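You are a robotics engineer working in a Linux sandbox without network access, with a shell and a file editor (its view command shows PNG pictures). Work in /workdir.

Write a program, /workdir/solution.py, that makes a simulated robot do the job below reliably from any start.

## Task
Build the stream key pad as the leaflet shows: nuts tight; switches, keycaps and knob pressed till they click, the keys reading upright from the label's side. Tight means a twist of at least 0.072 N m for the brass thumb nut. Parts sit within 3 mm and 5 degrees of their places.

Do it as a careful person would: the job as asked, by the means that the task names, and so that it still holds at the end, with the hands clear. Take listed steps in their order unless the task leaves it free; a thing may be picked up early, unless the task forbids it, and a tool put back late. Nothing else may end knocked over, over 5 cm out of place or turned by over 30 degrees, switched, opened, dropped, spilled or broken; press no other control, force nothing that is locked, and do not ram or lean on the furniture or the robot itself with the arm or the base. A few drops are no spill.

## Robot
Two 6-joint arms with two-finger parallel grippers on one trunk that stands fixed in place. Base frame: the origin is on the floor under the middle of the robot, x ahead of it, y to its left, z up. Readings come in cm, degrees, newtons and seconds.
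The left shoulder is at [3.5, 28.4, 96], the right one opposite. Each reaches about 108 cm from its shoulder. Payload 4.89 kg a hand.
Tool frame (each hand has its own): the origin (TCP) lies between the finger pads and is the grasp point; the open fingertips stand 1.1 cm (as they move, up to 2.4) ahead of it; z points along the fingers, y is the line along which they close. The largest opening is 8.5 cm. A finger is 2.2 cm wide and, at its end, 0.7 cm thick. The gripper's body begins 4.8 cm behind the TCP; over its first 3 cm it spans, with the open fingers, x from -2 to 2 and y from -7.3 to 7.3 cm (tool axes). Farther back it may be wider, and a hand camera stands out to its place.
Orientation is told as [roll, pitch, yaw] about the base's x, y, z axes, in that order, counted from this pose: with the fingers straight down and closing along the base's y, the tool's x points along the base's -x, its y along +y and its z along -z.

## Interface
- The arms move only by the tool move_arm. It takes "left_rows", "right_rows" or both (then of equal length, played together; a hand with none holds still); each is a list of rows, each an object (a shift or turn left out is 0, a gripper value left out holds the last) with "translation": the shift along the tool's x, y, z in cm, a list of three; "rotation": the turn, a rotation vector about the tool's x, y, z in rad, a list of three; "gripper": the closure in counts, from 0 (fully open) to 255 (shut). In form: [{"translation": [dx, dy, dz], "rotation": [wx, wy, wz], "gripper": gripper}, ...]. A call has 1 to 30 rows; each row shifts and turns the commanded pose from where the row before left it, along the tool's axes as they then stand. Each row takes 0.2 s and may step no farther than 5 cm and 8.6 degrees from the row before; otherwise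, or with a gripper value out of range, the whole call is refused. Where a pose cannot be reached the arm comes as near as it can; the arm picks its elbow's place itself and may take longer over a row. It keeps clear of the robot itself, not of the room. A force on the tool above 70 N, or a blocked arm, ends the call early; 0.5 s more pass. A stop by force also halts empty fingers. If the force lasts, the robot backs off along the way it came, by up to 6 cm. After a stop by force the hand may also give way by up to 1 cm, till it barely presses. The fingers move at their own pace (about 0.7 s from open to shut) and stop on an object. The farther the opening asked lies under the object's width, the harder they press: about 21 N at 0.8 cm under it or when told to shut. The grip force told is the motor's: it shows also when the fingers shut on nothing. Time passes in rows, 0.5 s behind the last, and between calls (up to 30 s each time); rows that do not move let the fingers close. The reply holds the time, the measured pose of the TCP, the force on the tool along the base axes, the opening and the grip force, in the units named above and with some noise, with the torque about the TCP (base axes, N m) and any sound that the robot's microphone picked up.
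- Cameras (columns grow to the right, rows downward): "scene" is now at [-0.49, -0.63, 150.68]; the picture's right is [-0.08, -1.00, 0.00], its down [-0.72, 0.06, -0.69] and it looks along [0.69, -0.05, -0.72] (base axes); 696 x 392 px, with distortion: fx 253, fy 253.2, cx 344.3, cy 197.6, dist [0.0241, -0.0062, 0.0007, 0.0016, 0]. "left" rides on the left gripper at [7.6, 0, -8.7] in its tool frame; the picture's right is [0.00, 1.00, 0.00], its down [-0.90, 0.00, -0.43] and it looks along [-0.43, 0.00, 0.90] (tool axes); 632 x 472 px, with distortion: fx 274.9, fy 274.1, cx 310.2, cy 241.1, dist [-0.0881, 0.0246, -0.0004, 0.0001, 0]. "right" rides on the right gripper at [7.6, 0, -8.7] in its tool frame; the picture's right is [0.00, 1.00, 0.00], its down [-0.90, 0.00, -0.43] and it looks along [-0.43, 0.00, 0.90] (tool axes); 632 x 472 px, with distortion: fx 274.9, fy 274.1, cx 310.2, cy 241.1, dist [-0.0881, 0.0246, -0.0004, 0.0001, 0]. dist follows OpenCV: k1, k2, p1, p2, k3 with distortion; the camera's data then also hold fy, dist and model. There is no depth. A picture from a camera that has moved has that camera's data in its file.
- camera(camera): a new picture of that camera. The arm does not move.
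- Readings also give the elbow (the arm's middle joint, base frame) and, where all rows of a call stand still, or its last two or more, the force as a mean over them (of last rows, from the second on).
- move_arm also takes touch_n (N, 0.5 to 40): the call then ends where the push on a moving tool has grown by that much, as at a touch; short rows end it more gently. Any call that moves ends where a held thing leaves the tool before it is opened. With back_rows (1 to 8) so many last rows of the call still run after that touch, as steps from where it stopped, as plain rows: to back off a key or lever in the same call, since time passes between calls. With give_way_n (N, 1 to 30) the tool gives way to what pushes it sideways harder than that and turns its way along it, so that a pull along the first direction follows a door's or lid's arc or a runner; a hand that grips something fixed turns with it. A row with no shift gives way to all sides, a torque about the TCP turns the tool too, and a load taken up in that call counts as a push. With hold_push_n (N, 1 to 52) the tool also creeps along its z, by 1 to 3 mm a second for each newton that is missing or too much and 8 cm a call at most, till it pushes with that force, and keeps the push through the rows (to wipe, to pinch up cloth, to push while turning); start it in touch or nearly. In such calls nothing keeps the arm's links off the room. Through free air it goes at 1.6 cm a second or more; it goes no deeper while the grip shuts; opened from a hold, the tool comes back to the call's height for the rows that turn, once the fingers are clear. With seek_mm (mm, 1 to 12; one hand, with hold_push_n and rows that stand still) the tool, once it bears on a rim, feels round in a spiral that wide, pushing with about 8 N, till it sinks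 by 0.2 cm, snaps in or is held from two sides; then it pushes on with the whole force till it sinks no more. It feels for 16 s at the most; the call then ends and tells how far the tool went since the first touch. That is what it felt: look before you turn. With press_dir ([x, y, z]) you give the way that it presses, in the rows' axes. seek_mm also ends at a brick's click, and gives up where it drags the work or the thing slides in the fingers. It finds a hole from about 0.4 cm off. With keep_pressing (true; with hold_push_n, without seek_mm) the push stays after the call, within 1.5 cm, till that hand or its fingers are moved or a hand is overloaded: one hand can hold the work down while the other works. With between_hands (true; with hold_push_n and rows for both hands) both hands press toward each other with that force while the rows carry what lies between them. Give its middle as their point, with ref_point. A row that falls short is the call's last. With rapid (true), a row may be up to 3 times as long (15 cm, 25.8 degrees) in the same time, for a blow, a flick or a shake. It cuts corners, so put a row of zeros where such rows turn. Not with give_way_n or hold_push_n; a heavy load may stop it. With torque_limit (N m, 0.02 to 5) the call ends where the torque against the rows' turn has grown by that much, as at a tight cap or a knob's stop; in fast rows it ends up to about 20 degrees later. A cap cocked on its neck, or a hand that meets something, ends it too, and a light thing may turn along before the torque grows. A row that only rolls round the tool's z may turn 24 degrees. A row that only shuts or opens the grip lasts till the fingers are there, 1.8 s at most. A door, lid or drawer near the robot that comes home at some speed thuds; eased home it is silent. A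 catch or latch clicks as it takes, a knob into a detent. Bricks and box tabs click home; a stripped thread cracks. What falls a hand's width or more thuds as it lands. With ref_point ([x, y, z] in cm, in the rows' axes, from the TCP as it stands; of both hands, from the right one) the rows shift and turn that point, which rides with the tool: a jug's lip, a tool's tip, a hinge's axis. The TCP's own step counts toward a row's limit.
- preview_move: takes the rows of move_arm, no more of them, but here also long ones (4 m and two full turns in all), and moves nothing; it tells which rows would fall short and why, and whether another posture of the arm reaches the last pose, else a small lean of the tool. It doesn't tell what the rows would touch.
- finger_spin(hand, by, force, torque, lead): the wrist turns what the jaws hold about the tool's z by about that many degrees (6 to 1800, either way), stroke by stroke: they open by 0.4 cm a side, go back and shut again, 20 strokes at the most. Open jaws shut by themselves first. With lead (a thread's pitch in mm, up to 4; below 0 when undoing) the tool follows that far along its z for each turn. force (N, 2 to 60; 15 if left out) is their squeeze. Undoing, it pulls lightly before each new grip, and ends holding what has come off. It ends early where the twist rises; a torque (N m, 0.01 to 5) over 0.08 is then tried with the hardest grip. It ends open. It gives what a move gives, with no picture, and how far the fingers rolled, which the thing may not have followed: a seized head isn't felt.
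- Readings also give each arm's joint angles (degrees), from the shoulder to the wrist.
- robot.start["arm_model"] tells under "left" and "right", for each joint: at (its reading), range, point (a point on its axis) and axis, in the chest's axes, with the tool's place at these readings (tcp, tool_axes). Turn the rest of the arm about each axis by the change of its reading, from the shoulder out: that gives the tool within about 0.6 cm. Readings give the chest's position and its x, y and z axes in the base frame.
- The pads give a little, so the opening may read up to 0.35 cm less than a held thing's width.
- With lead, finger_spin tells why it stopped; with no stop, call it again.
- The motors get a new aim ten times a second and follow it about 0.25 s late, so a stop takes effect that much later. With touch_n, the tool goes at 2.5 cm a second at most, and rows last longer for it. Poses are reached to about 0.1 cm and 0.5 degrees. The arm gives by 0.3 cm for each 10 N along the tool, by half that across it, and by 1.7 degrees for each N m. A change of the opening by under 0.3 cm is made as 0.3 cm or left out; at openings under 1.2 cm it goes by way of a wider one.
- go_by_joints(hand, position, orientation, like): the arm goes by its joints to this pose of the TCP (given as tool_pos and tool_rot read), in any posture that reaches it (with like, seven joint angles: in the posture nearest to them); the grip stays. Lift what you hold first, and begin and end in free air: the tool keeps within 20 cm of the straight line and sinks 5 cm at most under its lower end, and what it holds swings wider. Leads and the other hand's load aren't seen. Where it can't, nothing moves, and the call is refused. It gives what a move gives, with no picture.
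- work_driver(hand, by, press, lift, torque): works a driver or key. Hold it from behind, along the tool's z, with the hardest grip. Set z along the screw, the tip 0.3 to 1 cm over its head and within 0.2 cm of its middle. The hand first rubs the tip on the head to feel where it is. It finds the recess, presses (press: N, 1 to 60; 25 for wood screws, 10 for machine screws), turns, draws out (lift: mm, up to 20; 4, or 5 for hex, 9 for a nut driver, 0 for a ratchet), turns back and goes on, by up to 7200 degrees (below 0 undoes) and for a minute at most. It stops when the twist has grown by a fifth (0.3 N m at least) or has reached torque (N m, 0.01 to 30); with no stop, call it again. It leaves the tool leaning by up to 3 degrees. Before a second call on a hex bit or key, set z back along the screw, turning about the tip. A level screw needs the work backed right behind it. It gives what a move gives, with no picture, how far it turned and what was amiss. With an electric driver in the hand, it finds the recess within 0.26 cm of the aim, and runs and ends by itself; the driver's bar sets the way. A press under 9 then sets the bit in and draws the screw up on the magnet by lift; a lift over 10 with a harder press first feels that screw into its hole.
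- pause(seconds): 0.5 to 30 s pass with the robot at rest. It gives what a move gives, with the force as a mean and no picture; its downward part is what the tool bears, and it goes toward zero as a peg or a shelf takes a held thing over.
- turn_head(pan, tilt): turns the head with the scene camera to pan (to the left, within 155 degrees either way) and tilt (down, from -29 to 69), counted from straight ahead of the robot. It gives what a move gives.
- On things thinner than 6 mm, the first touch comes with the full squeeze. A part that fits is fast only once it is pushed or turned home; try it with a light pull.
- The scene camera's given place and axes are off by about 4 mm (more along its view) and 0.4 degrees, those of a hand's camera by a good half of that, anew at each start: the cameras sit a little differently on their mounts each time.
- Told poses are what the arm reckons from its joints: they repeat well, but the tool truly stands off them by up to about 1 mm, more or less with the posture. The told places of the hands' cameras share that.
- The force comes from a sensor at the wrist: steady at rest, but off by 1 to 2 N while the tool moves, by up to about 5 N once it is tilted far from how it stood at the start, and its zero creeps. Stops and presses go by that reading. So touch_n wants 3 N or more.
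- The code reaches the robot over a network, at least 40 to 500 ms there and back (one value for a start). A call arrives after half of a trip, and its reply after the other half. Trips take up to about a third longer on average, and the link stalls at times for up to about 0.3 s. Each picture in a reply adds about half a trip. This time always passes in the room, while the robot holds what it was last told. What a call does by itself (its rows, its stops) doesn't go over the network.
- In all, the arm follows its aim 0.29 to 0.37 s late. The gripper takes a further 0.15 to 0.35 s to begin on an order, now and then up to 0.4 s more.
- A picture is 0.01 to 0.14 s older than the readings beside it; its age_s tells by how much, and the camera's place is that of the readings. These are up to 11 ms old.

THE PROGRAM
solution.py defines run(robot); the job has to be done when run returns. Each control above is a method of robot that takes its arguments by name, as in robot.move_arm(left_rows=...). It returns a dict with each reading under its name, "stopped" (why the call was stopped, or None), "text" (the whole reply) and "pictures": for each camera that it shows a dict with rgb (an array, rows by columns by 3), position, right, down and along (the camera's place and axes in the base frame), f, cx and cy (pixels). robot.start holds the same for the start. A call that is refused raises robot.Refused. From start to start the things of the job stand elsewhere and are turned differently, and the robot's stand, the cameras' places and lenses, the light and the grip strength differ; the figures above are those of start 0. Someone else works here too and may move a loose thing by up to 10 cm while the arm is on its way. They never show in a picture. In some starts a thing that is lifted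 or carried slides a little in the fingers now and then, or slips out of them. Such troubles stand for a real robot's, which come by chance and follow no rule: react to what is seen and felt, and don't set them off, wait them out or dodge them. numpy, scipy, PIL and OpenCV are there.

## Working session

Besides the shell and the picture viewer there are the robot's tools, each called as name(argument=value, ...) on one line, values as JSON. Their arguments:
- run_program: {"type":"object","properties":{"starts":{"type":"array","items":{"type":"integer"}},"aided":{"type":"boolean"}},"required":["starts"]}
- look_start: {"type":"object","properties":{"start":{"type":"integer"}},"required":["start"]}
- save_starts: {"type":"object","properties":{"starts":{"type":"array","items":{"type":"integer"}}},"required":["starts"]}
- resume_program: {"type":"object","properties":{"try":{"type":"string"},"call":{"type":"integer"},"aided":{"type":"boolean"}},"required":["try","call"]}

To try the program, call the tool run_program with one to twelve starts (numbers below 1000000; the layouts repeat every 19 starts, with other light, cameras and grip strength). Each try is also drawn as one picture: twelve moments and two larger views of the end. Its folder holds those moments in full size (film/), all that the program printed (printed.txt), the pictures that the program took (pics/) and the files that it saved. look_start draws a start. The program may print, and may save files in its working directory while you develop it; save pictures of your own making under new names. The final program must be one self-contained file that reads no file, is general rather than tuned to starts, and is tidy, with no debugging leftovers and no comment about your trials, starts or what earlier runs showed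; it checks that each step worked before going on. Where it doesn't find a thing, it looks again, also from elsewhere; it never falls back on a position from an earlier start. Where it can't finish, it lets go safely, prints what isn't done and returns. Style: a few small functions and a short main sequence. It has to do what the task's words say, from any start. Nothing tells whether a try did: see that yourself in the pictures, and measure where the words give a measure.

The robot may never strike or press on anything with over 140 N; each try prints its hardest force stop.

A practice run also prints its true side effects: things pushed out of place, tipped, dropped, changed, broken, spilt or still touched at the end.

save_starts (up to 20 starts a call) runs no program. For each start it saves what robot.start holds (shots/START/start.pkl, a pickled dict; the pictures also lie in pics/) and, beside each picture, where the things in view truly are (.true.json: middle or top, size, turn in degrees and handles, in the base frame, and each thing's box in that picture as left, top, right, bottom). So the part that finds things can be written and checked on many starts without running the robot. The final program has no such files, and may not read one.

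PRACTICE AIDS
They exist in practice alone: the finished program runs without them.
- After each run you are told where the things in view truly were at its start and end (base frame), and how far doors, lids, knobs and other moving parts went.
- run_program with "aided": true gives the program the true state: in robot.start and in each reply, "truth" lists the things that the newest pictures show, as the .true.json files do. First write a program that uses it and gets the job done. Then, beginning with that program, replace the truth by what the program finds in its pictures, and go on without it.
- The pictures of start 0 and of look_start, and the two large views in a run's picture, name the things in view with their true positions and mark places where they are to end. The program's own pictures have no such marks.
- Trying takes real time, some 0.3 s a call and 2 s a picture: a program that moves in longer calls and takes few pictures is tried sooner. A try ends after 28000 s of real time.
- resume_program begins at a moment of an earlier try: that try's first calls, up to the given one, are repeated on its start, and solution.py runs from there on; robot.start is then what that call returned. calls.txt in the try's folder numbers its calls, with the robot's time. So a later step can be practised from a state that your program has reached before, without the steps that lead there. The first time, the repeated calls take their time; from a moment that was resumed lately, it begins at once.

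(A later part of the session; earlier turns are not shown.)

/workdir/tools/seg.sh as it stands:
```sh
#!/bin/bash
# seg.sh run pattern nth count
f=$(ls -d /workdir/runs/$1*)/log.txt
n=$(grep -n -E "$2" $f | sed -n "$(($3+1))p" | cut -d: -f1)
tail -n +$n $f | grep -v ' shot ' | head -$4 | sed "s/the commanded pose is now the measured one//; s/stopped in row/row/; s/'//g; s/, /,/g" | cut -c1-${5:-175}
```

run_program(starts=[95,97,100,101,104,105,107,99], aided=true)

```text
start 95: the program ran to its end; ended at 832 s after 433 calls; force stops 0; side effects: none; picture: runs/019_start95/film.png
truly, at the start (base frame, cm): stream pad base middle [79.5, -3.4, 74.2], turned -17.0 degrees; pink foam sheet middle [84.2, 20.1, 73.7], turned -90.0 degrees; green circuit board middle [76.2, 20.1, 74.4], turned -90.0 degrees; silver switch plate middle [68.2, 20.0, 73.7], turned -90.0 degrees; brass thumb nut middle [83.4, -11.8, 73.3], turned -76.0 degrees; brass thumb nut middle [99.4, -25.8, 72.6], turned -15.0 degrees; red pad switch middle [73.2, -16.2, 73.5], turned 133.0 degrees; red pad keycap middle [64.9, 4.1, 73.2], turned 56.0 degrees; blue pad switch middle [68.1, -35.1, 72.8], turned 147.0 degrees; blue pad keycap middle [67.5, -25.0, 73.2], turned 54.0 degrees; yellow pad switch middle [62.6, -9.5, 73.5], turned 128.0 degrees; yellow pad keycap middle [69.1, -11.5, 73.2], turned 38.0 degrees; black volume knob middle [81.2, -23.6, 73.5], turned -9.0 degrees; key pad kit board middle [74.8, -0.4, 72.7], turned -90.0 degrees; folded purple t-shirt middle [97.1, -48.1, 75.1], turned -89.0 degrees; orange t-shirt middle [95.8, 46.9, 74.8], its own corners (two of the hem, then the upper outer ends) [[84.7, 51.5, 72.2], [96.2, 41.1, 72.1], [94.1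, 43.0, 73.7], [92.0, 54.9, 72.1]], the middle of its top edge [102.6, 44.6, 72.6], 21% lying open
truly, at the end (base frame, cm): stream pad base middle [73.2, -1.9, 74.2], turned 15.0 degrees; pink foam sheet middle [73.2, -1.9, 74.3], turned 15.0 degrees; green circuit board middle [73.2, -1.9, 75.4], turned 15.0 degrees; silver switch plate middle [73.3, -1.9, 74.9], turned 15.0 degrees; brass thumb nut middle [83.4, -11.8, 73.3], turned -76.0 degrees; brass thumb nut middle [99.4, -25.8, 72.6], turned -15.0 degrees; red pad switch middle [73.2, -16.2, 73.5], turned 133.0 degrees; red pad keycap middle [64.9, 4.1, 73.2], turned 56.0 degrees; blue pad switch middle [68.1, -35.1, 72.8], turned 147.0 degrees; blue pad keycap middle [67.5, -25.0, 73.2], turned 54.0 degrees; yellow pad switch middle [60.5, -9.9, 73.5], turned 105.0 degrees; yellow pad keycap middle [69.2, -12.1, 73.2], turned 22.0 degrees; black volume knob middle [81.2, -23.6, 73.5], turned -9.0 degrees
practice drop of the foam
practice drop of the circuit board
the circuit board has slipped out of the fingers
practice drop of the plate
done

start 97: the program ran to its end; ended at 667 s after 405 calls; force stops 0; side effects: none; picture: runs/019_start97/film.png
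truly, at the start (base frame, cm): stream pad base middle [78.1, 4.5, 74.2], turned -101.0 degrees; pink foam sheet middle [84.5, 29.5, 73.7], turned -90.0 degrees; green circuit board middle [76.5, 29.5, 74.4], turned -90.0 degrees; silver switch plate middle [68.5, 29.5, 73.7], turned -90.0 degrees; brass thumb nut middle [90.7, 8.2, 72.9], turned 2.0 degrees; brass thumb nut middle [85.4, -6.7, 73.3], turned -111.0 degrees; red pad switch middle [58.7, 0.3, 72.7], turned -90.0 degrees; red pad keycap middle [70.1, -8.8, 73.2], turned 115.0 degrees; blue pad switch middle [62.7, -6.7, 73.5], turned 137.0 degrees; blue pad keycap middle [66.1, 8.2, 73.2], turned -177.0 degrees; yellow pad switch middle [66.7, -14.5, 73.5], turned -125.0 degrees; yellow pad keycap middle [68.6, 11.9, 73.2], turned 100.0 degrees; black volume knob middle [94.1, -4.7, 72.8], turned 48.0 degrees; key pad kit board middle [75.0, 9.0, 72.7], turned -90.0 degrees
truly, at the end (base frame, cm): stream pad base middle [75.1, 2.9, 74.2], turned -91.0 degrees; pink foam sheet middle [75.2, 3.0, 74.3], turned 90.0 degrees; green circuit board middle [75.2, 2.9, 75.4], turned -91.0 degrees; silver switch plate middle [75.1, 2.9, 74.9], turned -91.0 degrees; brass thumb nut middle [90.7, 8.2, 72.9], turned 8.0 degrees; brass thumb nut middle [85.4, -6.7, 73.3], turned -111.0 degrees; red pad switch middle [58.7, 0.3, 72.7], turned -90.0 degrees; red pad keycap middle [70.1, -12.7, 73.2], turned 33.0 degrees; blue pad switch middle [62.7, -6.7, 73.5], turned 137.0 degrees; blue pad keycap middle [66.1, 8.2, 73.2], turned -177.0 degrees; yellow pad switch middle [66.7, -14.5, 73.5], turned -125.0 degrees; yellow pad keycap middle [68.4, 12.0, 73.2], turned 98.0 degrees; black volume knob middle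 [94.1, -4.7, 72.8], turned 48.0 degrees
practice drop of the foam
practice drop of the circuit board
practice drop of the plate
done

start 100: the program ran to its end; ended at 472 s after 298 calls; force stops 0; side effects: none; picture: runs/019_start100/film.png
truly, at the start (base frame, cm): stream pad base middle [80.4, 3.0, 74.2], turned -17.0 degrees; pink foam sheet middle [84.1, 19.9, 73.7], turned -91.0 degrees; green circuit board middle [76.1, 20.0, 74.4], turned -91.0 degrees; silver switch plate middle [68.1, 20.2, 73.7], turned -91.0 degrees; brass thumb nut middle [98.7, -28.4, 72.6], turned -7.0 degrees; brass thumb nut middle [82.5, -26.9, 73.3], turned -123.0 degrees; red pad switch middle [61.4, -1.7, 73.5], turned -36.0 degrees; red pad keycap middle [67.2, -10.9, 73.2], turned -79.0 degrees; blue pad switch middle [67.4, -5.3, 73.5], turned 48.0 degrees; blue pad keycap middle [60.8, -8.2, 73.2], turned -97.0 degrees; yellow pad switch middle [78.0, -32.4, 72.8], turned -118.0 degrees; yellow pad keycap middle [61.2, -15.0, 73.2], turned -179.0 degrees; black volume knob middle [95.0, -7.8, 72.8], turned 176.0 degrees; orange t-shirt middle [95.8, 46.8, 74.8], its own corners (two of the hem, then the upper outer ends) [[84.8, 51.5, 72.2], [96.2, 41.1, 72.1], [94.1, 43.0, 73.7], [92.0, 54.9, 72.1]], the middle of its top edge [102.6, 44.6, 72.6], 21% lying open; key pad kit board middle [74.3, -0.4, 72.7], turned -91.0 degrees
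truly, at the end (base frame, cm): stream pad base middle [72.9, 2.7, 74.2], turned -14.0 degrees; pink foam sheet middle [72.9, 2.7, 74.3], turned -15.0 degrees; green circuit board middle [72.9, 2.7, 75.4], turned -15.0 degrees; silver switch plate middle [73.0, 2.6, 74.9], turned -15.0 degrees; brass thumb nut middle [98.7, -28.4, 72.6], turned -7.0 degrees; brass thumb nut middle [82.5, -26.9, 73.3], turned -123.0 degrees; red pad switch middle [61.4, -1.7, 73.5], turned -36.0 degrees; red pad keycap middle [67.2, -10.9, 73.2], turned -79.0 degrees; blue pad switch middle [67.4, -5.3, 73.5], turned 48.0 degrees; blue pad keycap middle [60.8, -8.2, 73.2], turned -97.0 degrees; yellow pad switch middle [78.0, -32.4, 72.8], turned -118.0 degrees; yellow pad keycap middle [61.2, -15.0, 73.2], turned -179.0 degrees; black volume knob middle [95.0, -7.8, 72.8], turned 176.0 degrees
practice drop of the foam
practice drop of the circuit board
practice drop of the plate
done

start 101: the program ran to its end; ended at 818 s after 512 calls; force stops 1, the hardest at 70 N; side effects: none; picture: runs/019_start101/film.png
truly, at the start (base frame, cm): stream pad base middle [73.5, 1.9, 74.2], turned 33.0 degrees; pink foam sheet middle [83.6, 20.3, 73.7], turned -89.0 degrees; green circuit board middle [75.6, 20.2, 74.4], turned -89.0 degrees; silver switch plate middle [67.6, 20.1, 73.7], turned -89.0 degrees; brass thumb nut middle [86.8, -29.8, 73.3], turned 135.0 degrees; brass thumb nut middle [82.9, -12.5, 73.3], turned -80.0 degrees; red pad switch middle [66.1, -10.8, 73.5], turned -63.0 degrees; red pad keycap middle [61.0, -22.3, 73.2], turned -114.0 degrees; blue pad switch middle [75.3, -32.1, 72.8], turned -24.0 degrees; blue pad keycap middle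 [62.2, -18.2, 73.2], turned -16.0 degrees; yellow pad switch middle [65.7, -23.5, 73.5], turned 39.0 degrees; yellow pad keycap middle [60.1, 10.0, 73.2], turned 148.0 degrees; black volume knob middle [88.6, -11.9, 73.5], turned -74.0 degrees; key pad kit board middle [74.5, -0.3, 72.7], turned -89.0 degrees
truly, at the end (base frame, cm): stream pad base middle [73.6, 1.8, 74.2], turned 33.0 degrees; pink foam sheet middle [73.6, 1.8, 74.3], turned 33.0 degrees; green circuit board middle [73.6, 1.8, 75.4], turned 33.0 degrees; silver switch plate middle [73.6, 1.8, 74.9], turned 32.0 degrees; brass thumb nut middle [86.8, -29.8, 73.3], turned 135.0 degrees; brass thumb nut middle [82.9, -12.5, 73.3], turned -80.0 degrees; red pad switch middle [66.2, -10.8, 73.5], turned -63.0 degrees; red pad keycap middle [61.0, -22.3, 73.2], turned -114.0 degrees; blue pad switch middle [75.3, -32.1, 72.8], turned -24.0 degrees; blue pad keycap middle [62.2, -18.2, 73.2], turned -16.0 degrees; yellow pad switch middle [65.7, -23.6, 73.5], turned 39.0 degrees; yellow pad keycap middle [60.1, 10.0, 73.2], turned 148.0 degrees; black volume knob middle [88.6, -11.9, 73.5], turned -74.0 degrees
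practice drop of the foam
practice drop of the circuit board
the fingers missed the circuit board
the fingers missed the circuit board
something is in the way of the circuit board
practice drop of the plate
done

start 104: the program ran to its end; ended at 635 s after 330 calls; force stops 0; side effects: none; picture: runs/019_start104/film.png
truly, at the start (base frame, cm): stream pad base middle [75.4, -2.1, 74.2], turned 90.0 degrees; pink foam sheet middle [82.7, 20.9, 73.7], turned -89.0 degrees; green circuit board middle [74.7, 20.8, 74.4], turned -89.0 degrees; silver switch plate middle [66.7, 20.7, 73.7], turned -89.0 degrees; brass thumb nut middle [94.0, -17.9, 72.6], turned -34.0 degrees; brass thumb nut middle [90.8, -27.3, 72.6], turned -131.0 degrees; red pad switch middle [64.3, 5.9, 73.5], turned -100.0 degrees; red pad keycap middle [73.1, -20.0, 73.2], turned 176.0 degrees; blue pad switch middle [63.2, -7.6, 73.5], turned 27.0 degrees; blue pad keycap middle [59.3, -15.0, 73.2], turned -117.0 degrees; yellow pad switch middle [68.0, -23.1, 73.5], turned 54.0 degrees; yellow pad keycap middle [67.8, -5.1, 73.2], turned -3.0 degrees; black volume knob middle [87.6, -2.6, 73.5], turned 35.0 degrees; key pad kit board middle [73.5, 0.2, 72.7], turned -89.0 degrees
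truly, at the end (base frame, cm): stream pad base middle [75.6, -3.0, 74.2], turned 89.0 degrees; pink foam sheet middle [75.6, -3.0, 74.3], turned -91.0 degrees; green circuit board middle [75.6, -3.0, 75.4], turned 89.0 degrees; silver switch plate middle [75.6, -3.0, 74.9], turned 89.0 degrees; brass thumb nut middle [94.0, -17.9, 72.6], turned -34.0 degrees; brass thumb nut middle [90.8, -27.3, 72.6], turned -131.0 degrees; red pad switch middle [64.3, 5.9, 73.5], turned -100.0 degrees; red pad keycap middle [73.1, -20.0, 73.2], turned 176.0 degrees; blue pad switch middle [63.2, -7.6, 73.5], turned 27.0 degrees; blue pad keycap middle [59.3, -14.9, 73.2], turned -117.0 degrees; yellow pad switch middle [68.0, -23.1, 73.5], turned 54.0 degrees; yellow pad keycap middle [67.8, -5.1, 73.2], turned -3.0 degrees; black volume knob middle [87.6, -2.6, 73.5], turned 35.0 degrees
practice drop of the foam
practice drop of the circuit board
practice drop of the plate
done

start 105: the program ran to its end; ended at 560 s after 356 calls; force stops 0; side effects: none; picture: runs/019_start105/film.png
truly, at the start (base frame, cm): stream pad base middle [92.0, 10.0, 74.1], turned 178.0 degrees; pink foam sheet middle [89.5, 29.5, 73.7], turned -90.0 degrees; green circuit board middle [81.5, 29.5, 74.4], turned -90.0 degrees; silver switch plate middle [73.5, 29.5, 73.7], turned -90.0 degrees; brass thumb nut middle [95.7, 17.8, 72.9], turned 25.0 degrees; brass thumb nut middle [85.4, -16.1, 73.3], turned 48.0 degrees; red pad switch middle [69.0, -5.6, 73.5], turned -149.0 degrees; red pad keycap middle [72.6, 6.0, 73.2], turned 122.0 degrees; blue pad switch middle [65.2, 2.4, 73.5], turned 124.0 degrees; blue pad keycap middle [74.0, 1.0, 73.2], turned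 -133.0 degrees; yellow pad switch middle [68.0, -17.3, 73.5], turned 116.0 degrees; yellow pad keycap middle [63.7, 21.0, 72.5], turned 21.0 degrees; black volume knob middle [104.1, -18.6, 72.8], turned -92.0 degrees; folded purple t-shirt middle [102.0, -38.2, 75.1], turned -89.0 degrees; folded purple t-shirt middle [101.4, -37.6, 73.0], turned -91.0 degrees
truly, at the end (base frame, cm): stream pad base middle [75.5, -7.4, 74.2], turned -135.0 degrees; pink foam sheet middle [75.4, -7.3, 74.3], turned -135.0 degrees; green circuit board middle [75.5, -7.3, 75.4], turned -135.0 degrees; silver switch plate middle [75.5, -7.3, 74.9], turned -135.0 degrees; brass thumb nut middle [95.7, 17.8, 72.9], turned 25.0 degrees; brass thumb nut middle [85.4, -16.1, 73.3], turned 48.0 degrees; red pad switch middle [69.0, -5.6, 73.5], turned -149.0 degrees; red pad keycap middle [72.6, 6.0, 73.2], turned 122.0 degrees; blue pad switch middle [65.2, 2.4, 73.5], turned 124.0 degrees; blue pad keycap middle [74.0, 1.0, 73.2], turned -133.0 degrees; yellow pad switch middle [68.0, -17.3, 73.5], turned 116.0 degrees; yellow pad keycap middle [63.7, 21.0, 72.5], turned 21.0 degrees; black volume knob middle [104.1, -18.6, 72.8], turned -92.0 degrees
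practice drop of the foam
practice drop of the circuit board
practice drop of the plate
done

start 107: the program ran to its end; ended at 1714 s after 818 calls; force stops 0; side effects: none; picture: runs/019_start107/film.png
truly, at the start (base frame, cm): stream pad base middle [79.7, -5.6, 74.2], turned 71.0 degrees; pink foam sheet middle [88.4, 13.6, 73.7], turned -88.0 degrees; green circuit board middle [80.5, 13.3, 74.4], turned -88.0 degrees; silver switch plate middle [72.5, 13.0, 73.7], turned -88.0 degrees; brass thumb nut middle [100.2, -5.3, 72.6], turned 106.0 degrees; red pad switch middle [72.0, -18.7, 73.5], turned -23.0 degrees; red pad keycap middle [69.6, -13.2, 73.2], turned -73.0 degrees; blue pad switch middle [68.2, -24.4, 73.5], turned -78.0 degrees; blue pad keycap middle [69.0, -1.1, 73.2], turned 139.0 degrees; yellow pad switch middle [69.1, -34.4, 73.5], turned -106.0 degrees; yellow pad keycap middle [63.7, -6.4, 72.8], turned 164.0 degrees; black volume knob middle [95.3, -23.9, 73.5], turned -178.0 degrees
truly, at the end (base frame, cm): stream pad base middle [79.7, -5.6, 74.2], turned 71.0 degrees; pink foam sheet middle [75.7, -0.5, 72.9], turned -107.0 degrees; green circuit board middle [80.7, 13.3, 74.4], turned -86.0 degrees; silver switch plate middle [72.3, 13.0, 73.7], turned -90.0 degrees; brass thumb nut middle [100.2, -5.3, 72.6], turned 106.0 degrees; brass thumb nut middle [92.7, -12.2, 73.3], turned -53.0 degrees; red pad switch middle [72.0, -18.6, 73.5], turned -23.0 degrees; red pad keycap middle [69.6, -13.2, 73.2], turned -73.0 degrees; blue pad switch middle [68.2, -24.4, 73.5], turned -78.0 degrees; blue pad keycap middle [69.0, -1.0, 73.2], turned 139.0 degrees; yellow pad switch middle [69.1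, -34.4, 73.5], turned -106.0 degrees; yellow pad keycap middle [63.6, -6.4, 72.8], turned 167.0 degrees; black volume knob middle [95.3, -23.8, 73.5], turned -178.0 degrees
practice drop of the foam
the foam cannot be taken the right way
something is in the way of the foam
something is in the way of the foam
something is in the way of the foam
something is in the way of the foam
something is in the way of the foam
something is in the way of the foam
something is in the way of the foam
something is in the way of the foam
something is in the way of the foam
something is in the way of the foam
not done giving up on the foam

start 99: the program ran to its end; ended at 534 s after 336 calls; force stops 0; side effects: none; picture: runs/019_start99/film.png
truly, at the start (base frame, cm): stream pad base middle [79.3, -14.6, 74.2], turned 0.0 degrees; pink foam sheet middle [89.5, 9.5, 73.7], turned -90.0 degrees; green circuit board middle [81.4, 18.3, 74.0], turned 76.0 degrees; silver switch plate middle [73.5, 9.5, 73.7], turned -90.0 degrees; brass thumb nut middle [100.6, -33.6, 72.6], turned -175.0 degrees; brass thumb nut middle [88.9, -42.5, 72.6], turned 69.0 degrees; red pad switch middle [72.6, -21.6, 73.5], turned -44.0 degrees; red pad keycap middle [63.5, -12.7, 72.5], turned -124.0 degrees; blue pad switch middle [67.6, -20.7, 73.5], turned 38.0 degrees; blue pad keycap middle [63.8, -18.1, 72.8], turned 123.0 degrees; yellow pad switch middle [78.8, -35.8, 73.5], turned 165.0 degrees; yellow pad keycap middle [84.4, -40.2, 73.2], turned -157.0 degrees; black volume knob middle [96.0, -17.0, 73.2], turned 11.0 degrees; key pad kit board middle [80.0, -11.0, 72.7], turned -90.0 degrees
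truly, at the end (base frame, cm): stream pad base middle [75.4, -6.8, 74.2], turned 46.0 degrees; pink foam sheet middle [75.4, -6.8, 74.3], turned -134.0 degrees; green circuit board middle [75.4, -6.8, 75.4], turned 45.0 degrees; silver switch plate middle [75.5, -6.8, 74.9], turned 45.0 degrees; brass thumb nut middle [88.9, -42.5, 72.6], turned 69.0 degrees; red pad switch middle [72.6, -21.6, 73.5], turned -44.0 degrees; red pad keycap middle [63.5, -12.7, 72.5], turned -124.0 degrees; blue pad switch middle [67.6, -20.7, 73.5], turned 38.0 degrees; blue pad keycap middle [63.8, -18.1, 72.8], turned 123.0 degrees; yellow pad switch middle [78.8, -35.8, 73.5], turned 165.0 degrees; yellow pad keycap middle [84.4, -40.2, 73.2], turned -157.0 degrees; black volume knob middle [96.0, -17.0, 73.2], turned 11.0 degrees
practice drop of the foam
practice drop of the circuit board
practice drop of the plate
done
```

```bash
cd /workdir && for s in 107 101 95 97 104; do echo "=== $s"; grep -E 'DROP|long|grasp|slide|TROUBLE|force on' runs/019_start$s/log.txt | grep -v 'practice' | awk '/DROP/{p=1} p' | cut -c1-140 | head -22; done
```

```text
=== 107
DROP foam [0.88, -4.7, 0.0, 0.1, -0.2, -0.65]
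  long foam [74.82, -3.25, 72.74] y-106.3 t0.0 0.82
slide foam [74.82, -3.25, 72.74] y-106.3 t0.0 cost 15.87 [1.01, 3.46, 0.0] [72.66, -13.14, 75.23] y-106.3 t180.0
  long foam [75.5, -0.55, 72.77] y74.7 t0.0 0.73
slide foam [75.5, -0.55, 72.77] y74.7 t0.0 cost 19.29 [0.95, 3.47, 0.0] [72.84, -10.29, 75.23] y-105.3 t180.0
  long foam [75.43, -0.46, 72.66] y73.9 t0.0 0.82
slide foam [75.43, -0.46, 72.66] y73.9 t0.0 cost 24.42 [2.11, 7.3, 0.0] [71.28, -9.78, 75.23] y73.9 t180.0
  long foam [75.44, -0.44, 72.64] y73.7 t0.0 0.81
slide foam [75.44, -0.44, 72.64] y73.7 t0.0 cost 29.53 [2.13, 7.29, 0.0] [73.95, -10.52, 75.23] y73.7 t180.0
  long foam [75.44, -0.45, 72.63] y-106.3 t0.0 0.78
slide foam [75.44, -0.45, 72.63] y-106.3 t0.0 cost 32.86 [2.13, 7.29, 0.0] [71.26, -9.75, 75.23] y73.7 t180.0
  long foam [75.48, -0.45, 72.64] y-106.6 t0.0 0.82
slide foam [75.48, -0.45, 72.64] y-106.6 t0.0 cost 34.61 [-1.03, -3.45, -0.0] [78.36, 9.23, 75.23] y-106.6 t180.0
  long foam [75.59, -0.55, 72.79] y-105.7 t0.0 0.81
slide foam [75.59, -0.55, 72.79] y-105.7 t0.0 cost 36.49 [0.97, 3.47, 0.0] [74.21, -10.65, 75.23] y-105.7 t180.0
TROUBLE the foam cannot be taken the right way
  long foam [75.63, -0.55, 72.76] y74.3 t0.0 0.75
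slide foam [75.63, -0.55, 72.76] y74.3 t0.0 cost 39.32 [-2.86, -10.21, -0.0] [79.7, 8.8, 75.23] y-105.7 t180.0
  long foam [75.54, -0.52, 72.81] y-105.7 t0.0 0.73
grasp foam right [75.54, -0.52, 72.81] y-105.7 t0.0 cost 39.66 open 5.56 turn None [-6.0, 0.0, 2.11, 0.0, 0.0, 180.01]
TROUBLE something is in the way of the foam
  long foam [75.64, -0.52, 72.76] y74.3 t0.0 0.75
=== 101
DROP foam [0.01, -4.18, 0.09, -0.1, -0.0, 0.54]
  long foam [75.8, -1.74, 73.63] y33.0 t20.5 0.88
slide foam [75.8, -1.74, 73.63] y33.0 t20.5 cost 12.40 [2.72, -4.19, -0.0] [73.76, 1.4, 76.63] y-147.0 t180.0
  long foam [76.29, -2.45, 72.76] y-147.0 t0.0 0.77
slide foam [76.29, -2.45, 72.76] y-147.0 t0.0 cost 11.52 [4.7, 3.05, 0.0] [67.82, -7.95, 75.23] y-147.0 t180.0
  long foam [80.48, 0.22, 72.72] y32.7 t0.0 0.77
grasp foam right [80.48, 0.22, 72.72] y32.7 t0.0 cost 8.67 open 6.16 turn None [5.0, 0.0, 2.11, -0.0, -0.0, -0.0]
  #143 235.8 r  [84.91,2.89,75.02] [0.1,0.1,32.7] F[-1.2,0.0,0.9] Tz-0.01 w3.65 14.3 stops so far: 1,the hardest at 70 N / stopped in row 1 
  long foam [74.71, -16.81, 72.76] y89.7 t0.0 0.87
grasp foam right [74.71, -16.81, 72.76] y89.7 t0.0 cost 0.45 open 6.16 turn 0 [0.0, 0.0, 2.11, -0.0, -0.0, -0.0]
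  long circuit board [75.71, 20.28, 73.44] y-89.2 t0.0 0.87
grasp circuit board left [75.71, 20.28, 73.44] y-89.2 t0.0 cost 0.67 open 6.16 turn 0 [0.0, 0.0, 1.86, 0.0, -0.0, -0.0]
DROP circuit board [0.05, 5.07, -0.01, 0.0, -0.1, 0.27]
  long circuit board [70.69, 6.36, 72.63] y32.9 t0.0 0.88
grasp circuit board left [70.69, 6.36, 72.63] y32.9 t0.0 cost 5.41 open 2.55 turn 0 [4.1, 0.0, 2.76, 0.0, -0.0, 0.0]
TROUBLE the fingers missed the circuit board
  long circuit board [70.72, 6.4, 72.67] y-147.1 t0.0 0.74
grasp circuit board left [70.72, 6.4, 72.67] y-147.1 t0.0 cost 6.20 open 2.55 turn 0 [4.1, 0.0, 2.76, -0.0, -0.0, 0.0]
TROUBLE the fingers missed the circuit board
  long circuit board [70.69, 6.37, 72.66] y32.9 t0.0 0.87
grasp circuit board left [70.69, 6.37, 72.66] y32.9 t0.0 cost 9.37 open 2.55 turn 0 [4.1, 0.0, 2.76, 0.0, -0.0, -0.0]
TROUBLE something is in the way of the circuit board
=== 95
DROP foam [0.14, -3.63, 0.16, 0.0, -0.1, 0.26]
  long foam [74.21, -6.21, 73.62] y14.2 t20.8 0.91
slide foam [74.21, -6.21, 73.62] y14.2 t20.8 cost 13.26 [1.22, -4.85, -0.0] [73.3, -2.59, 76.63] y-165.8 t180.0
  long foam [74.45, -7.16, 72.7] y-165.3 t0.0 0.90
slide foam [74.45, -7.16, 72.7] y-165.3 t0.0 cost 12.88 [-5.42, -1.42, -0.0] [84.22, -4.6, 75.23] y-165.3 t180.0
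  long foam [69.68, -8.47, 72.73] y14.6 t0.0 0.87
grasp foam right [69.68, -8.47, 72.73] y14.6 t0.0 cost 7.00 open 6.16 turn None [-5.0, -0.0, 2.11, -0.0, -0.0, 0.0]
  long foam [79.3, 7.01, 72.66] y0.1 t0.0 0.89
grasp foam left [79.3, 7.01, 72.66] y0.1 t0.0 cost 1.02 open 5.56 turn 0 [0.0, -0.0, 2.11, 0.0, -0.0, 0.0]
  long circuit board [76.18, 20.07, 73.49] y-89.8 t0.0 0.84
grasp circuit board left [76.18, 20.07, 73.49] y-89.8 t0.0 cost 0.58 open 6.16 turn 0 [-0.0, 0.0, 1.86, -0.0, -0.0, -0.0]
DROP circuit board [0.02, 1.76, 0.1, -0.0, -0.2, -0.22]
  long circuit board [72.38, 1.21, 73.96] y14.7 t31.9 0.87
grasp circuit board left [72.38, 1.21, 73.96] y14.7 t31.9 cost 4.55 open 2.55 turn 0 [4.1, 0.0, 2.76, -0.0, -0.0, 0.0]
TROUBLE the circuit board has slipped out of the fingers
  long circuit board [72.58, 1.46, 73.84] y14.9 t29.1 0.83
grasp circuit board left [72.58, 1.46, 73.84] y14.9 t29.1 cost 8.67 open 2.55 turn 0 [4.1, -0.0, 2.76, -0.0, -0.0, 0.0]
  long plate [68.17, 20.03, 73.51] y-89.8 t0.0 0.87
grasp plate left [68.17, 20.03, 73.51] y-89.8 t0.0 cost 0.57 open 6.20 turn 0 [-0.0, 0.0, 2.1, -0.0, -0.0, 0.0]
DROP plate [-0.07, -1.42, -0.03, 0.3, -0.1, -0.28]
  long plate [74.31, -5.21, 74.05] y14.7 t33.0 0.91
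slide plate [74.31, -5.21, 74.05] y14.7 t33.0 cost 13.76 [1.27, -4.84, -0.0] [73.43, -1.87, 77.16] y-165.3 t180.0
=== 97
DROP foam [2.95, 5.39, -0.01, 0.1, -0.22, -20.11]
  long foam [80.51, 5.69, 73.68] y-73.7 t14.9 0.81
slide foam [80.51, 5.69, 73.68] y-73.7 t14.9 cost 13.11 [4.8, 1.4, 0.0] [76.83, 4.57, 76.63] y106.3 t180.0
  long foam [81.89, 5.89, 72.66] y100.5 t0.0 0.83
grasp foam left [81.89, 5.89, 72.66] y100.5 t0.0 cost 2.84 open 5.16 turn 180 [0.0, -0.0, 2.11, 0.0, 0.0, 180.01]
  long circuit board [76.48, 29.48, 73.46] y-89.6 t0.0 0.83
grasp circuit board left [76.48, 29.48, 73.46] y-89.6 t0.0 cost 0.91 open 6.16 turn 0 [-0.0, 0.0, 1.86, -0.0, -0.0, -0.0]
DROP circuit board [-0.04, 2.73, 0.05, 0.1, 0.2, -0.13]
  long circuit board [78.0, 3.04, 74.08] y-90.0 t35.1 0.84
slide circuit board [78.0, 3.04, 74.08] y-90.0 t35.1 cost 13.73 [5.0, -0.0, 0.0] [74.61, 3.03, 77.03] y90.0 t180.0
  long circuit board [79.55, 2.97, 73.6] y-90.0 t22.4 0.81
slide circuit board [79.55, 2.97, 73.6] y-90.0 t22.4 cost 16.88 [5.0, -0.0, 0.0] [75.84, 0.97, 77.03] y90.0 t180.0
  long circuit board [79.65, 2.97, 73.48] y-90.0 t18.9 0.87
slide circuit board [79.65, 2.97, 73.48] y-90.0 t18.9 cost 17.13 [5.0, -0.0, 0.0] [75.88, 4.97, 77.03] y90.0 t180.0
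  long circuit board [79.66, 2.97, 73.51] y-90.1 t19.0 0.85
slide circuit board [79.66, 2.97, 73.51] y-90.1 t19.0 cost 19.85 [5.0, -0.0, 0.0] [75.89, -1.03, 77.03] y89.9 t180.0
  long circuit board [80.54, 2.9, 72.69] y-88.5 t0.0 0.85
grasp circuit board left [80.54, 2.9, 72.69] y-88.5 t0.0 cost 4.73 open 2.55 turn 0 [4.1, -0.0, 2.76, 0.0, -0.0, 0.0]
  long plate [68.48, 29.5, 73.47] y-89.6 t0.0 0.86
grasp plate left [68.48, 29.5, 73.47] y-89.6 t0.0 cost 0.91 open 6.20 turn 0 [0.0, -0.0, 2.1, -0.0, -0.0, -0.0]
DROP plate [-0.01, -1.79, 0.11, 0.1, 0.2, -0.21]
  long plate [71.93, 2.66, 74.09] y-90.0 t35.6 0.82
=== 104
DROP foam [-0.02, 3.22, 0.01, 0.0, -0.1, 0.16]
  long foam [82.52, -2.19, 72.73] y-91.7 t0.0 0.86
grasp foam right [82.52, -2.19, 72.73] y-91.7 t0.0 cost 2.41 open 5.16 turn 180 [0.0, 0.0, 2.11, 0.0, -0.0, 180.01]
  long circuit board [74.62, 20.78, 73.41] y-89.5 t0.0 0.83
grasp circuit board left [74.62, 20.78, 73.41] y-89.5 t0.0 cost 0.96 open 6.16 turn 0 [0.0, 0.0, 1.86, 0.0, 0.0, 180.01]
DROP circuit board [5.94, -4.06, 0.15, 0.01, -0.13, -45.18]
  long circuit board [71.51, 3.04, 74.32] y134.7 t4.3 0.82
grasp circuit board left [71.51, 3.04, 74.32] y134.7 t4.3 cost 3.37 open 6.16 turn 0 [3.0, -0.0, 1.86, 0.0, 0.0, 180.01]
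  long plate [66.63, 20.66, 73.47] y-89.4 t0.0 0.85
grasp plate left [66.63, 20.66, 73.47] y-89.4 t0.0 cost 0.98 open 6.20 turn 0 [0.0, 0.0, 2.1, 0.0, -0.0, 180.01]
DROP plate [-0.02, 4.53, 0.07, 0.3, 0.1, -0.24]
  long plate [80.05, -3.0, 73.79] y89.4 t24.4 0.82
slide plate [80.05, -3.0, 73.79] y89.4 t24.4 cost 13.84 [5.0, -0.05, -0.0] [76.39, -2.96, 77.16] y-90.6 t180.0
  long plate [80.46, -3.03, 73.54] y89.4 t17.3 0.80
slide plate [80.46, -3.03, 73.54] y89.4 t17.3 cost 26.82 [-0.06, -5.6, -0.0] [80.56, 7.07, 75.32] y-90.6 t180.0
  long plate [80.84, -8.01, 72.8] y89.7 t0.0 0.83
grasp plate right [80.84, -8.01, 72.8] y89.7 t0.0 cost 8.18 open 6.20 turn None [-5.0, 0.0, 2.1, 0.0, -0.0, 0.0]
  long plate [66.57, 20.75, 73.47] y-89.5 t0.0 0.85
grasp plate left [66.57, 20.75, 73.47] y-89.5 t0.0 cost 4.18 open 6.20 turn 0 [-1.5, 0.0, 2.1, 0.0, -0.0, 180.01]
```

```bash
cd /workdir && tools/seg.sh 019_start101 'grasp foam' 1 8 260; tools/seg.sh 019_start101 'grasp circuit' 1 7 160;  tools/seg.sh 019_start101 'grasp circuit' 2 7 160; tools/seg.sh 019_start101 'grasp circuit' 3 5 160;  tools/seg.sh 019_start101 'grasp circuit' 4 8 160; tools/seg.sh 019_start95 'grasp circuit' 1 9 160; NOFIT=1 python3 tools/at.py 1 60,0,572,400 3 '019_start107:long foam:1:1' '019_start107:long foam:3:1' '019_start101:long circuit:1:1' '019_start101:long circuit:2:1' '019_start97:long circuit:1:1' '019_start97:long circuit:3:1'
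```

```text
grasp foam right [80.48,0.22,72.72] y32.7 t0.0 cost 8.67 open 6.16 turn None [5.0,0.0,2.11,-0.0,-0.0,-0.0]
  #140 231.0 r  [84.82,2.74,80.18] [-0.1,0.3,32.4] F[0.2,-0.2,-0.1] Tz0.0 w6.16 0.2 
  #141 232.4 r  [84.82,2.87,76.72] [0.0,-0.3,32.7] F[0.5,-1.1,-0.4] Tz0.01 w6.16 0.0 
  #142 234.3 r {touch_n: 4} [84.81,2.87,74.72] [0.0,-0.3,32.7] F[0.3,0.0,-0.2] Tz0.02 w6.16 0.1 
  #143 235.8 r  [84.91,2.89,75.02] [0.1,0.1,32.7] F[-1.2,0.0,0.9] Tz-0.01 w3.65 14.3 stops so far: 1,the hardest at 70 N / row 1 (right hand): the force on the tool passed its limit at 70 N (the readings are from after the stop); 
  #144 236.7 r  [84.95,2.89,75.03] [0.1,0.1,32.7] F[0.1,-0.4,-0.6] Tz0.0 w3.61 15.8 stops so far: 1,the hardest at 70 N
  #145 238.3 r  [84.93,2.87,80.18] [0.1,0.1,32.7] F[-0.3,0.1,-1.5] Tz-0.01 w3.61 16.1 stops so far: 1,the hardest at 70 N
  #146 242.8 r  [74.85,-11.77,80.23] [-0.1,-0.1,89.8] F[-0.3,0.0,-0.9] Tz0.01 w3.61 16.8 stops so far: 1,the hardest at 70 N
grasp circuit board left [70.69,6.36,72.63] y32.9 t0.0 cost 5.41 open 2.55 turn 0 [4.1,0.0,2.76,0.0,-0.0,0.0]
  #231 377.9 l  [74.1,8.62,80.26] [0.2,0.2,33.0] F[0.2,0.4,0.2] Tz0.03 w2.58 0.0 stops so far: 1,the hardest at 70 N
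  #232 379.3 l  [74.09,8.58,77.41] [0.1,-0.1,32.9] F[0.8,0.4,0.4] Tz0.03 w2.58 0.1 stops so far: 1,the hardest at 70 N
  #233 381.4 l {touch_n: 4} [74.06,8.66,75.66] [0.1,-0.1,32.9] F[-0.3,1.8,0.0] Tz0.04 w2.58 0.0 stops so far: 1,the hardest at 70 N / row 7 (left hand): touch
  #234 383.5 l  [74.06,8.65,75.89] [0.1,-0.2,32.9] F[-0.2,0.9,4.3] Tz0.02 w0.61 34.9 stops so far: 1,the hardest at 70 N
  #235 384.4 l  [74.06,8.65,75.89] [0.1,-0.2,32.9] F[-0.5,0.9,4.4] Tz0.0 w0.61 35.2 stops so far: 1,the hardest at 70 N
TROUBLE the fingers missed the circuit board
grasp circuit board left [70.72,6.4,72.67] y-147.1 t0.0 cost 6.20 open 2.55 turn 0 [4.1,0.0,2.76,-0.0,-0.0,0.0]
  #275 441.1 l  [67.22,4.22,80.34] [0.0,-0.1,-147.2] F[0.3,0.2,0.8] Tz0.03 w2.58 0.1 stops so far: 1,the hardest at 70 N
  #276 442.5 l  [67.24,4.21,77.47] [0.0,-0.1,-147.1] F[0.2,0.3,0.8] Tz0.04 w2.58 0.0 stops so far: 1,the hardest at 70 N
  #277 444.8 l {touch_n: 4} [67.21,4.26,75.48] [0.0,-0.1,-147.1] F[0.0,1.4,1.4] Tz0.05 w2.58 0.1 stops so far: 1,the hardest at 70 N
  #278 446.4 l  [67.21,4.26,75.47] [0.0,-0.1,-147.1] F[0.5,0.6,0.2] Tz0.06 w0.19 0.2 stops so far: 1,the hardest at 70 N
  #279 447.4 l  [67.21,4.26,75.47] [0.0,-0.1,-147.1] F[0.7,0.4,0.2] Tz0.05 w0.19 0.0 stops so far: 1,the hardest at 70 N
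TROUBLE the fingers missed the circuit board
grasp circuit board left [70.69,6.37,72.66] y32.9 t0.0 cost 9.37 open 2.55 turn 0 [4.1,0.0,2.76,0.0,-0.0,-0.0]
  #319 506.6 l  [74.08,8.58,80.29] [0.1,0.0,32.9] F[0.0,0.3,0.2] Tz0.04 w2.51 0.1 stops so far: 1,the hardest at 70 N
  #320 508.0 l  [74.1,8.58,77.45] [0.1,0.0,32.8] F[0.9,0.4,0.7] Tz0.05 w2.51 0.1 stops so far: 1,the hardest at 70 N
  #321 510.3 l {touch_n: 4} [74.07,8.62,75.72] [0.1,0.0,32.8] F[1.0,-0.6,0.9] Tz0.04 w2.51 0.1 stops so far: 1,the hardest at 70 N / row 7 (left hand): touch
TROUBLE something is in the way of the circuit board
grasp circuit board left [69.63,5.69,72.65] y32.7 t0.0 cost 10.16 open 2.55 turn 0 [4.1,0.0,2.76,-0.0,-0.0,0.0]
  #373 591.5 l  [73.02,7.94,80.25] [0.2,0.0,32.8] F[0.2,-0.1,0.5] Tz0.04 w2.51 0.0 stops so far: 1,the hardest at 70 N
  #374 592.8 l  [73.06,7.9,77.41] [0.2,0.0,32.7] F[0.1,-0.3,1.2] Tz0.05 w2.51 0.2 stops so far: 1,the hardest at 70 N
  #375 595.0 l {touch_n: 4} [73.07,7.89,75.4] [0.2,0.0,32.7] F[0.2,-0.6,1.1] Tz0.04 w2.51 0.0 stops so far: 1,the hardest at 70 N
  #376 596.4 l  [73.07,7.89,75.4] [0.2,0.1,32.7] F[0.1,-0.7,1.3] Tz0.05 w1.22 29.9 stops so far: 1,the hardest at 70 N
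  #377 597.4 l  [73.07,7.89,75.4] [0.2,0.1,32.7] F[0.3,-0.7,1.2] Tz0.04 w1.22 30.2 stops so far: 1,the hardest at 70 N
  #378 598.9 l  [73.05,7.89,80.31] [0.2,0.0,32.7] F[0.1,0.0,-0.4] Tz0.04 w1.22 29.8 stops so far: 1,the hardest at 70 N
  #379 600.1 l  [74.09,8.5,80.29] [0.2,0.0,32.7] F[1.4,-0.1,0.4] Tz0.03 w1.22 30.4 stops so far: 1,the hardest at 70 N
grasp circuit board left [72.38,1.21,73.96] y14.7 t31.9 cost 4.55 open 2.55 turn 0 [4.1,0.0,2.76,-0.0,-0.0,0.0]
  #252 492.2 l  [75.35,6.0,80.31] [-31.7,-0.1,14.6] F[-0.8,-0.5,0.9] Tz0.11 w2.6 0.0 
  #253 493.9 l  [75.78,4.64,77.99] [-31.7,-0.1,14.6] F[-1.0,-0.4,0.7] Tz0.13 w2.6 0.1 
  #254 496.4 l {touch_n: 4} [76.0,3.62,76.28] [-32.1,0.2,14.6] F[-0.2,-0.3,1.0] Tz0.07 w2.6 0.0 
  #255 498.1 l  [76.0,3.63,76.28] [-32.1,0.2,14.6] F[-0.3,-0.4,0.9] Tz0.07 w1.21 25.2 
  #256 499.4 l  [76.0,3.63,76.28] [-32.1,0.2,14.6] F[-0.2,-0.2,0.7] Tz0.07 w1.21 25.2 
  #257 500.9 l  [76.03,3.63,80.25] [-32.1,0.2,14.6] F[-0.9,-0.3,0.0] Tz0.1 w0.2 0.0 row 3 (left hand): the held thing left the tool; 
TROUBLE the circuit board has slipped out of the fingers
  #258 503.2 l  [64.72,8.07,95.97] [-0.1,-0.2,0.0] F[0.7,0.1,-0.1] Tz0.0 w8.52 0.0 
```

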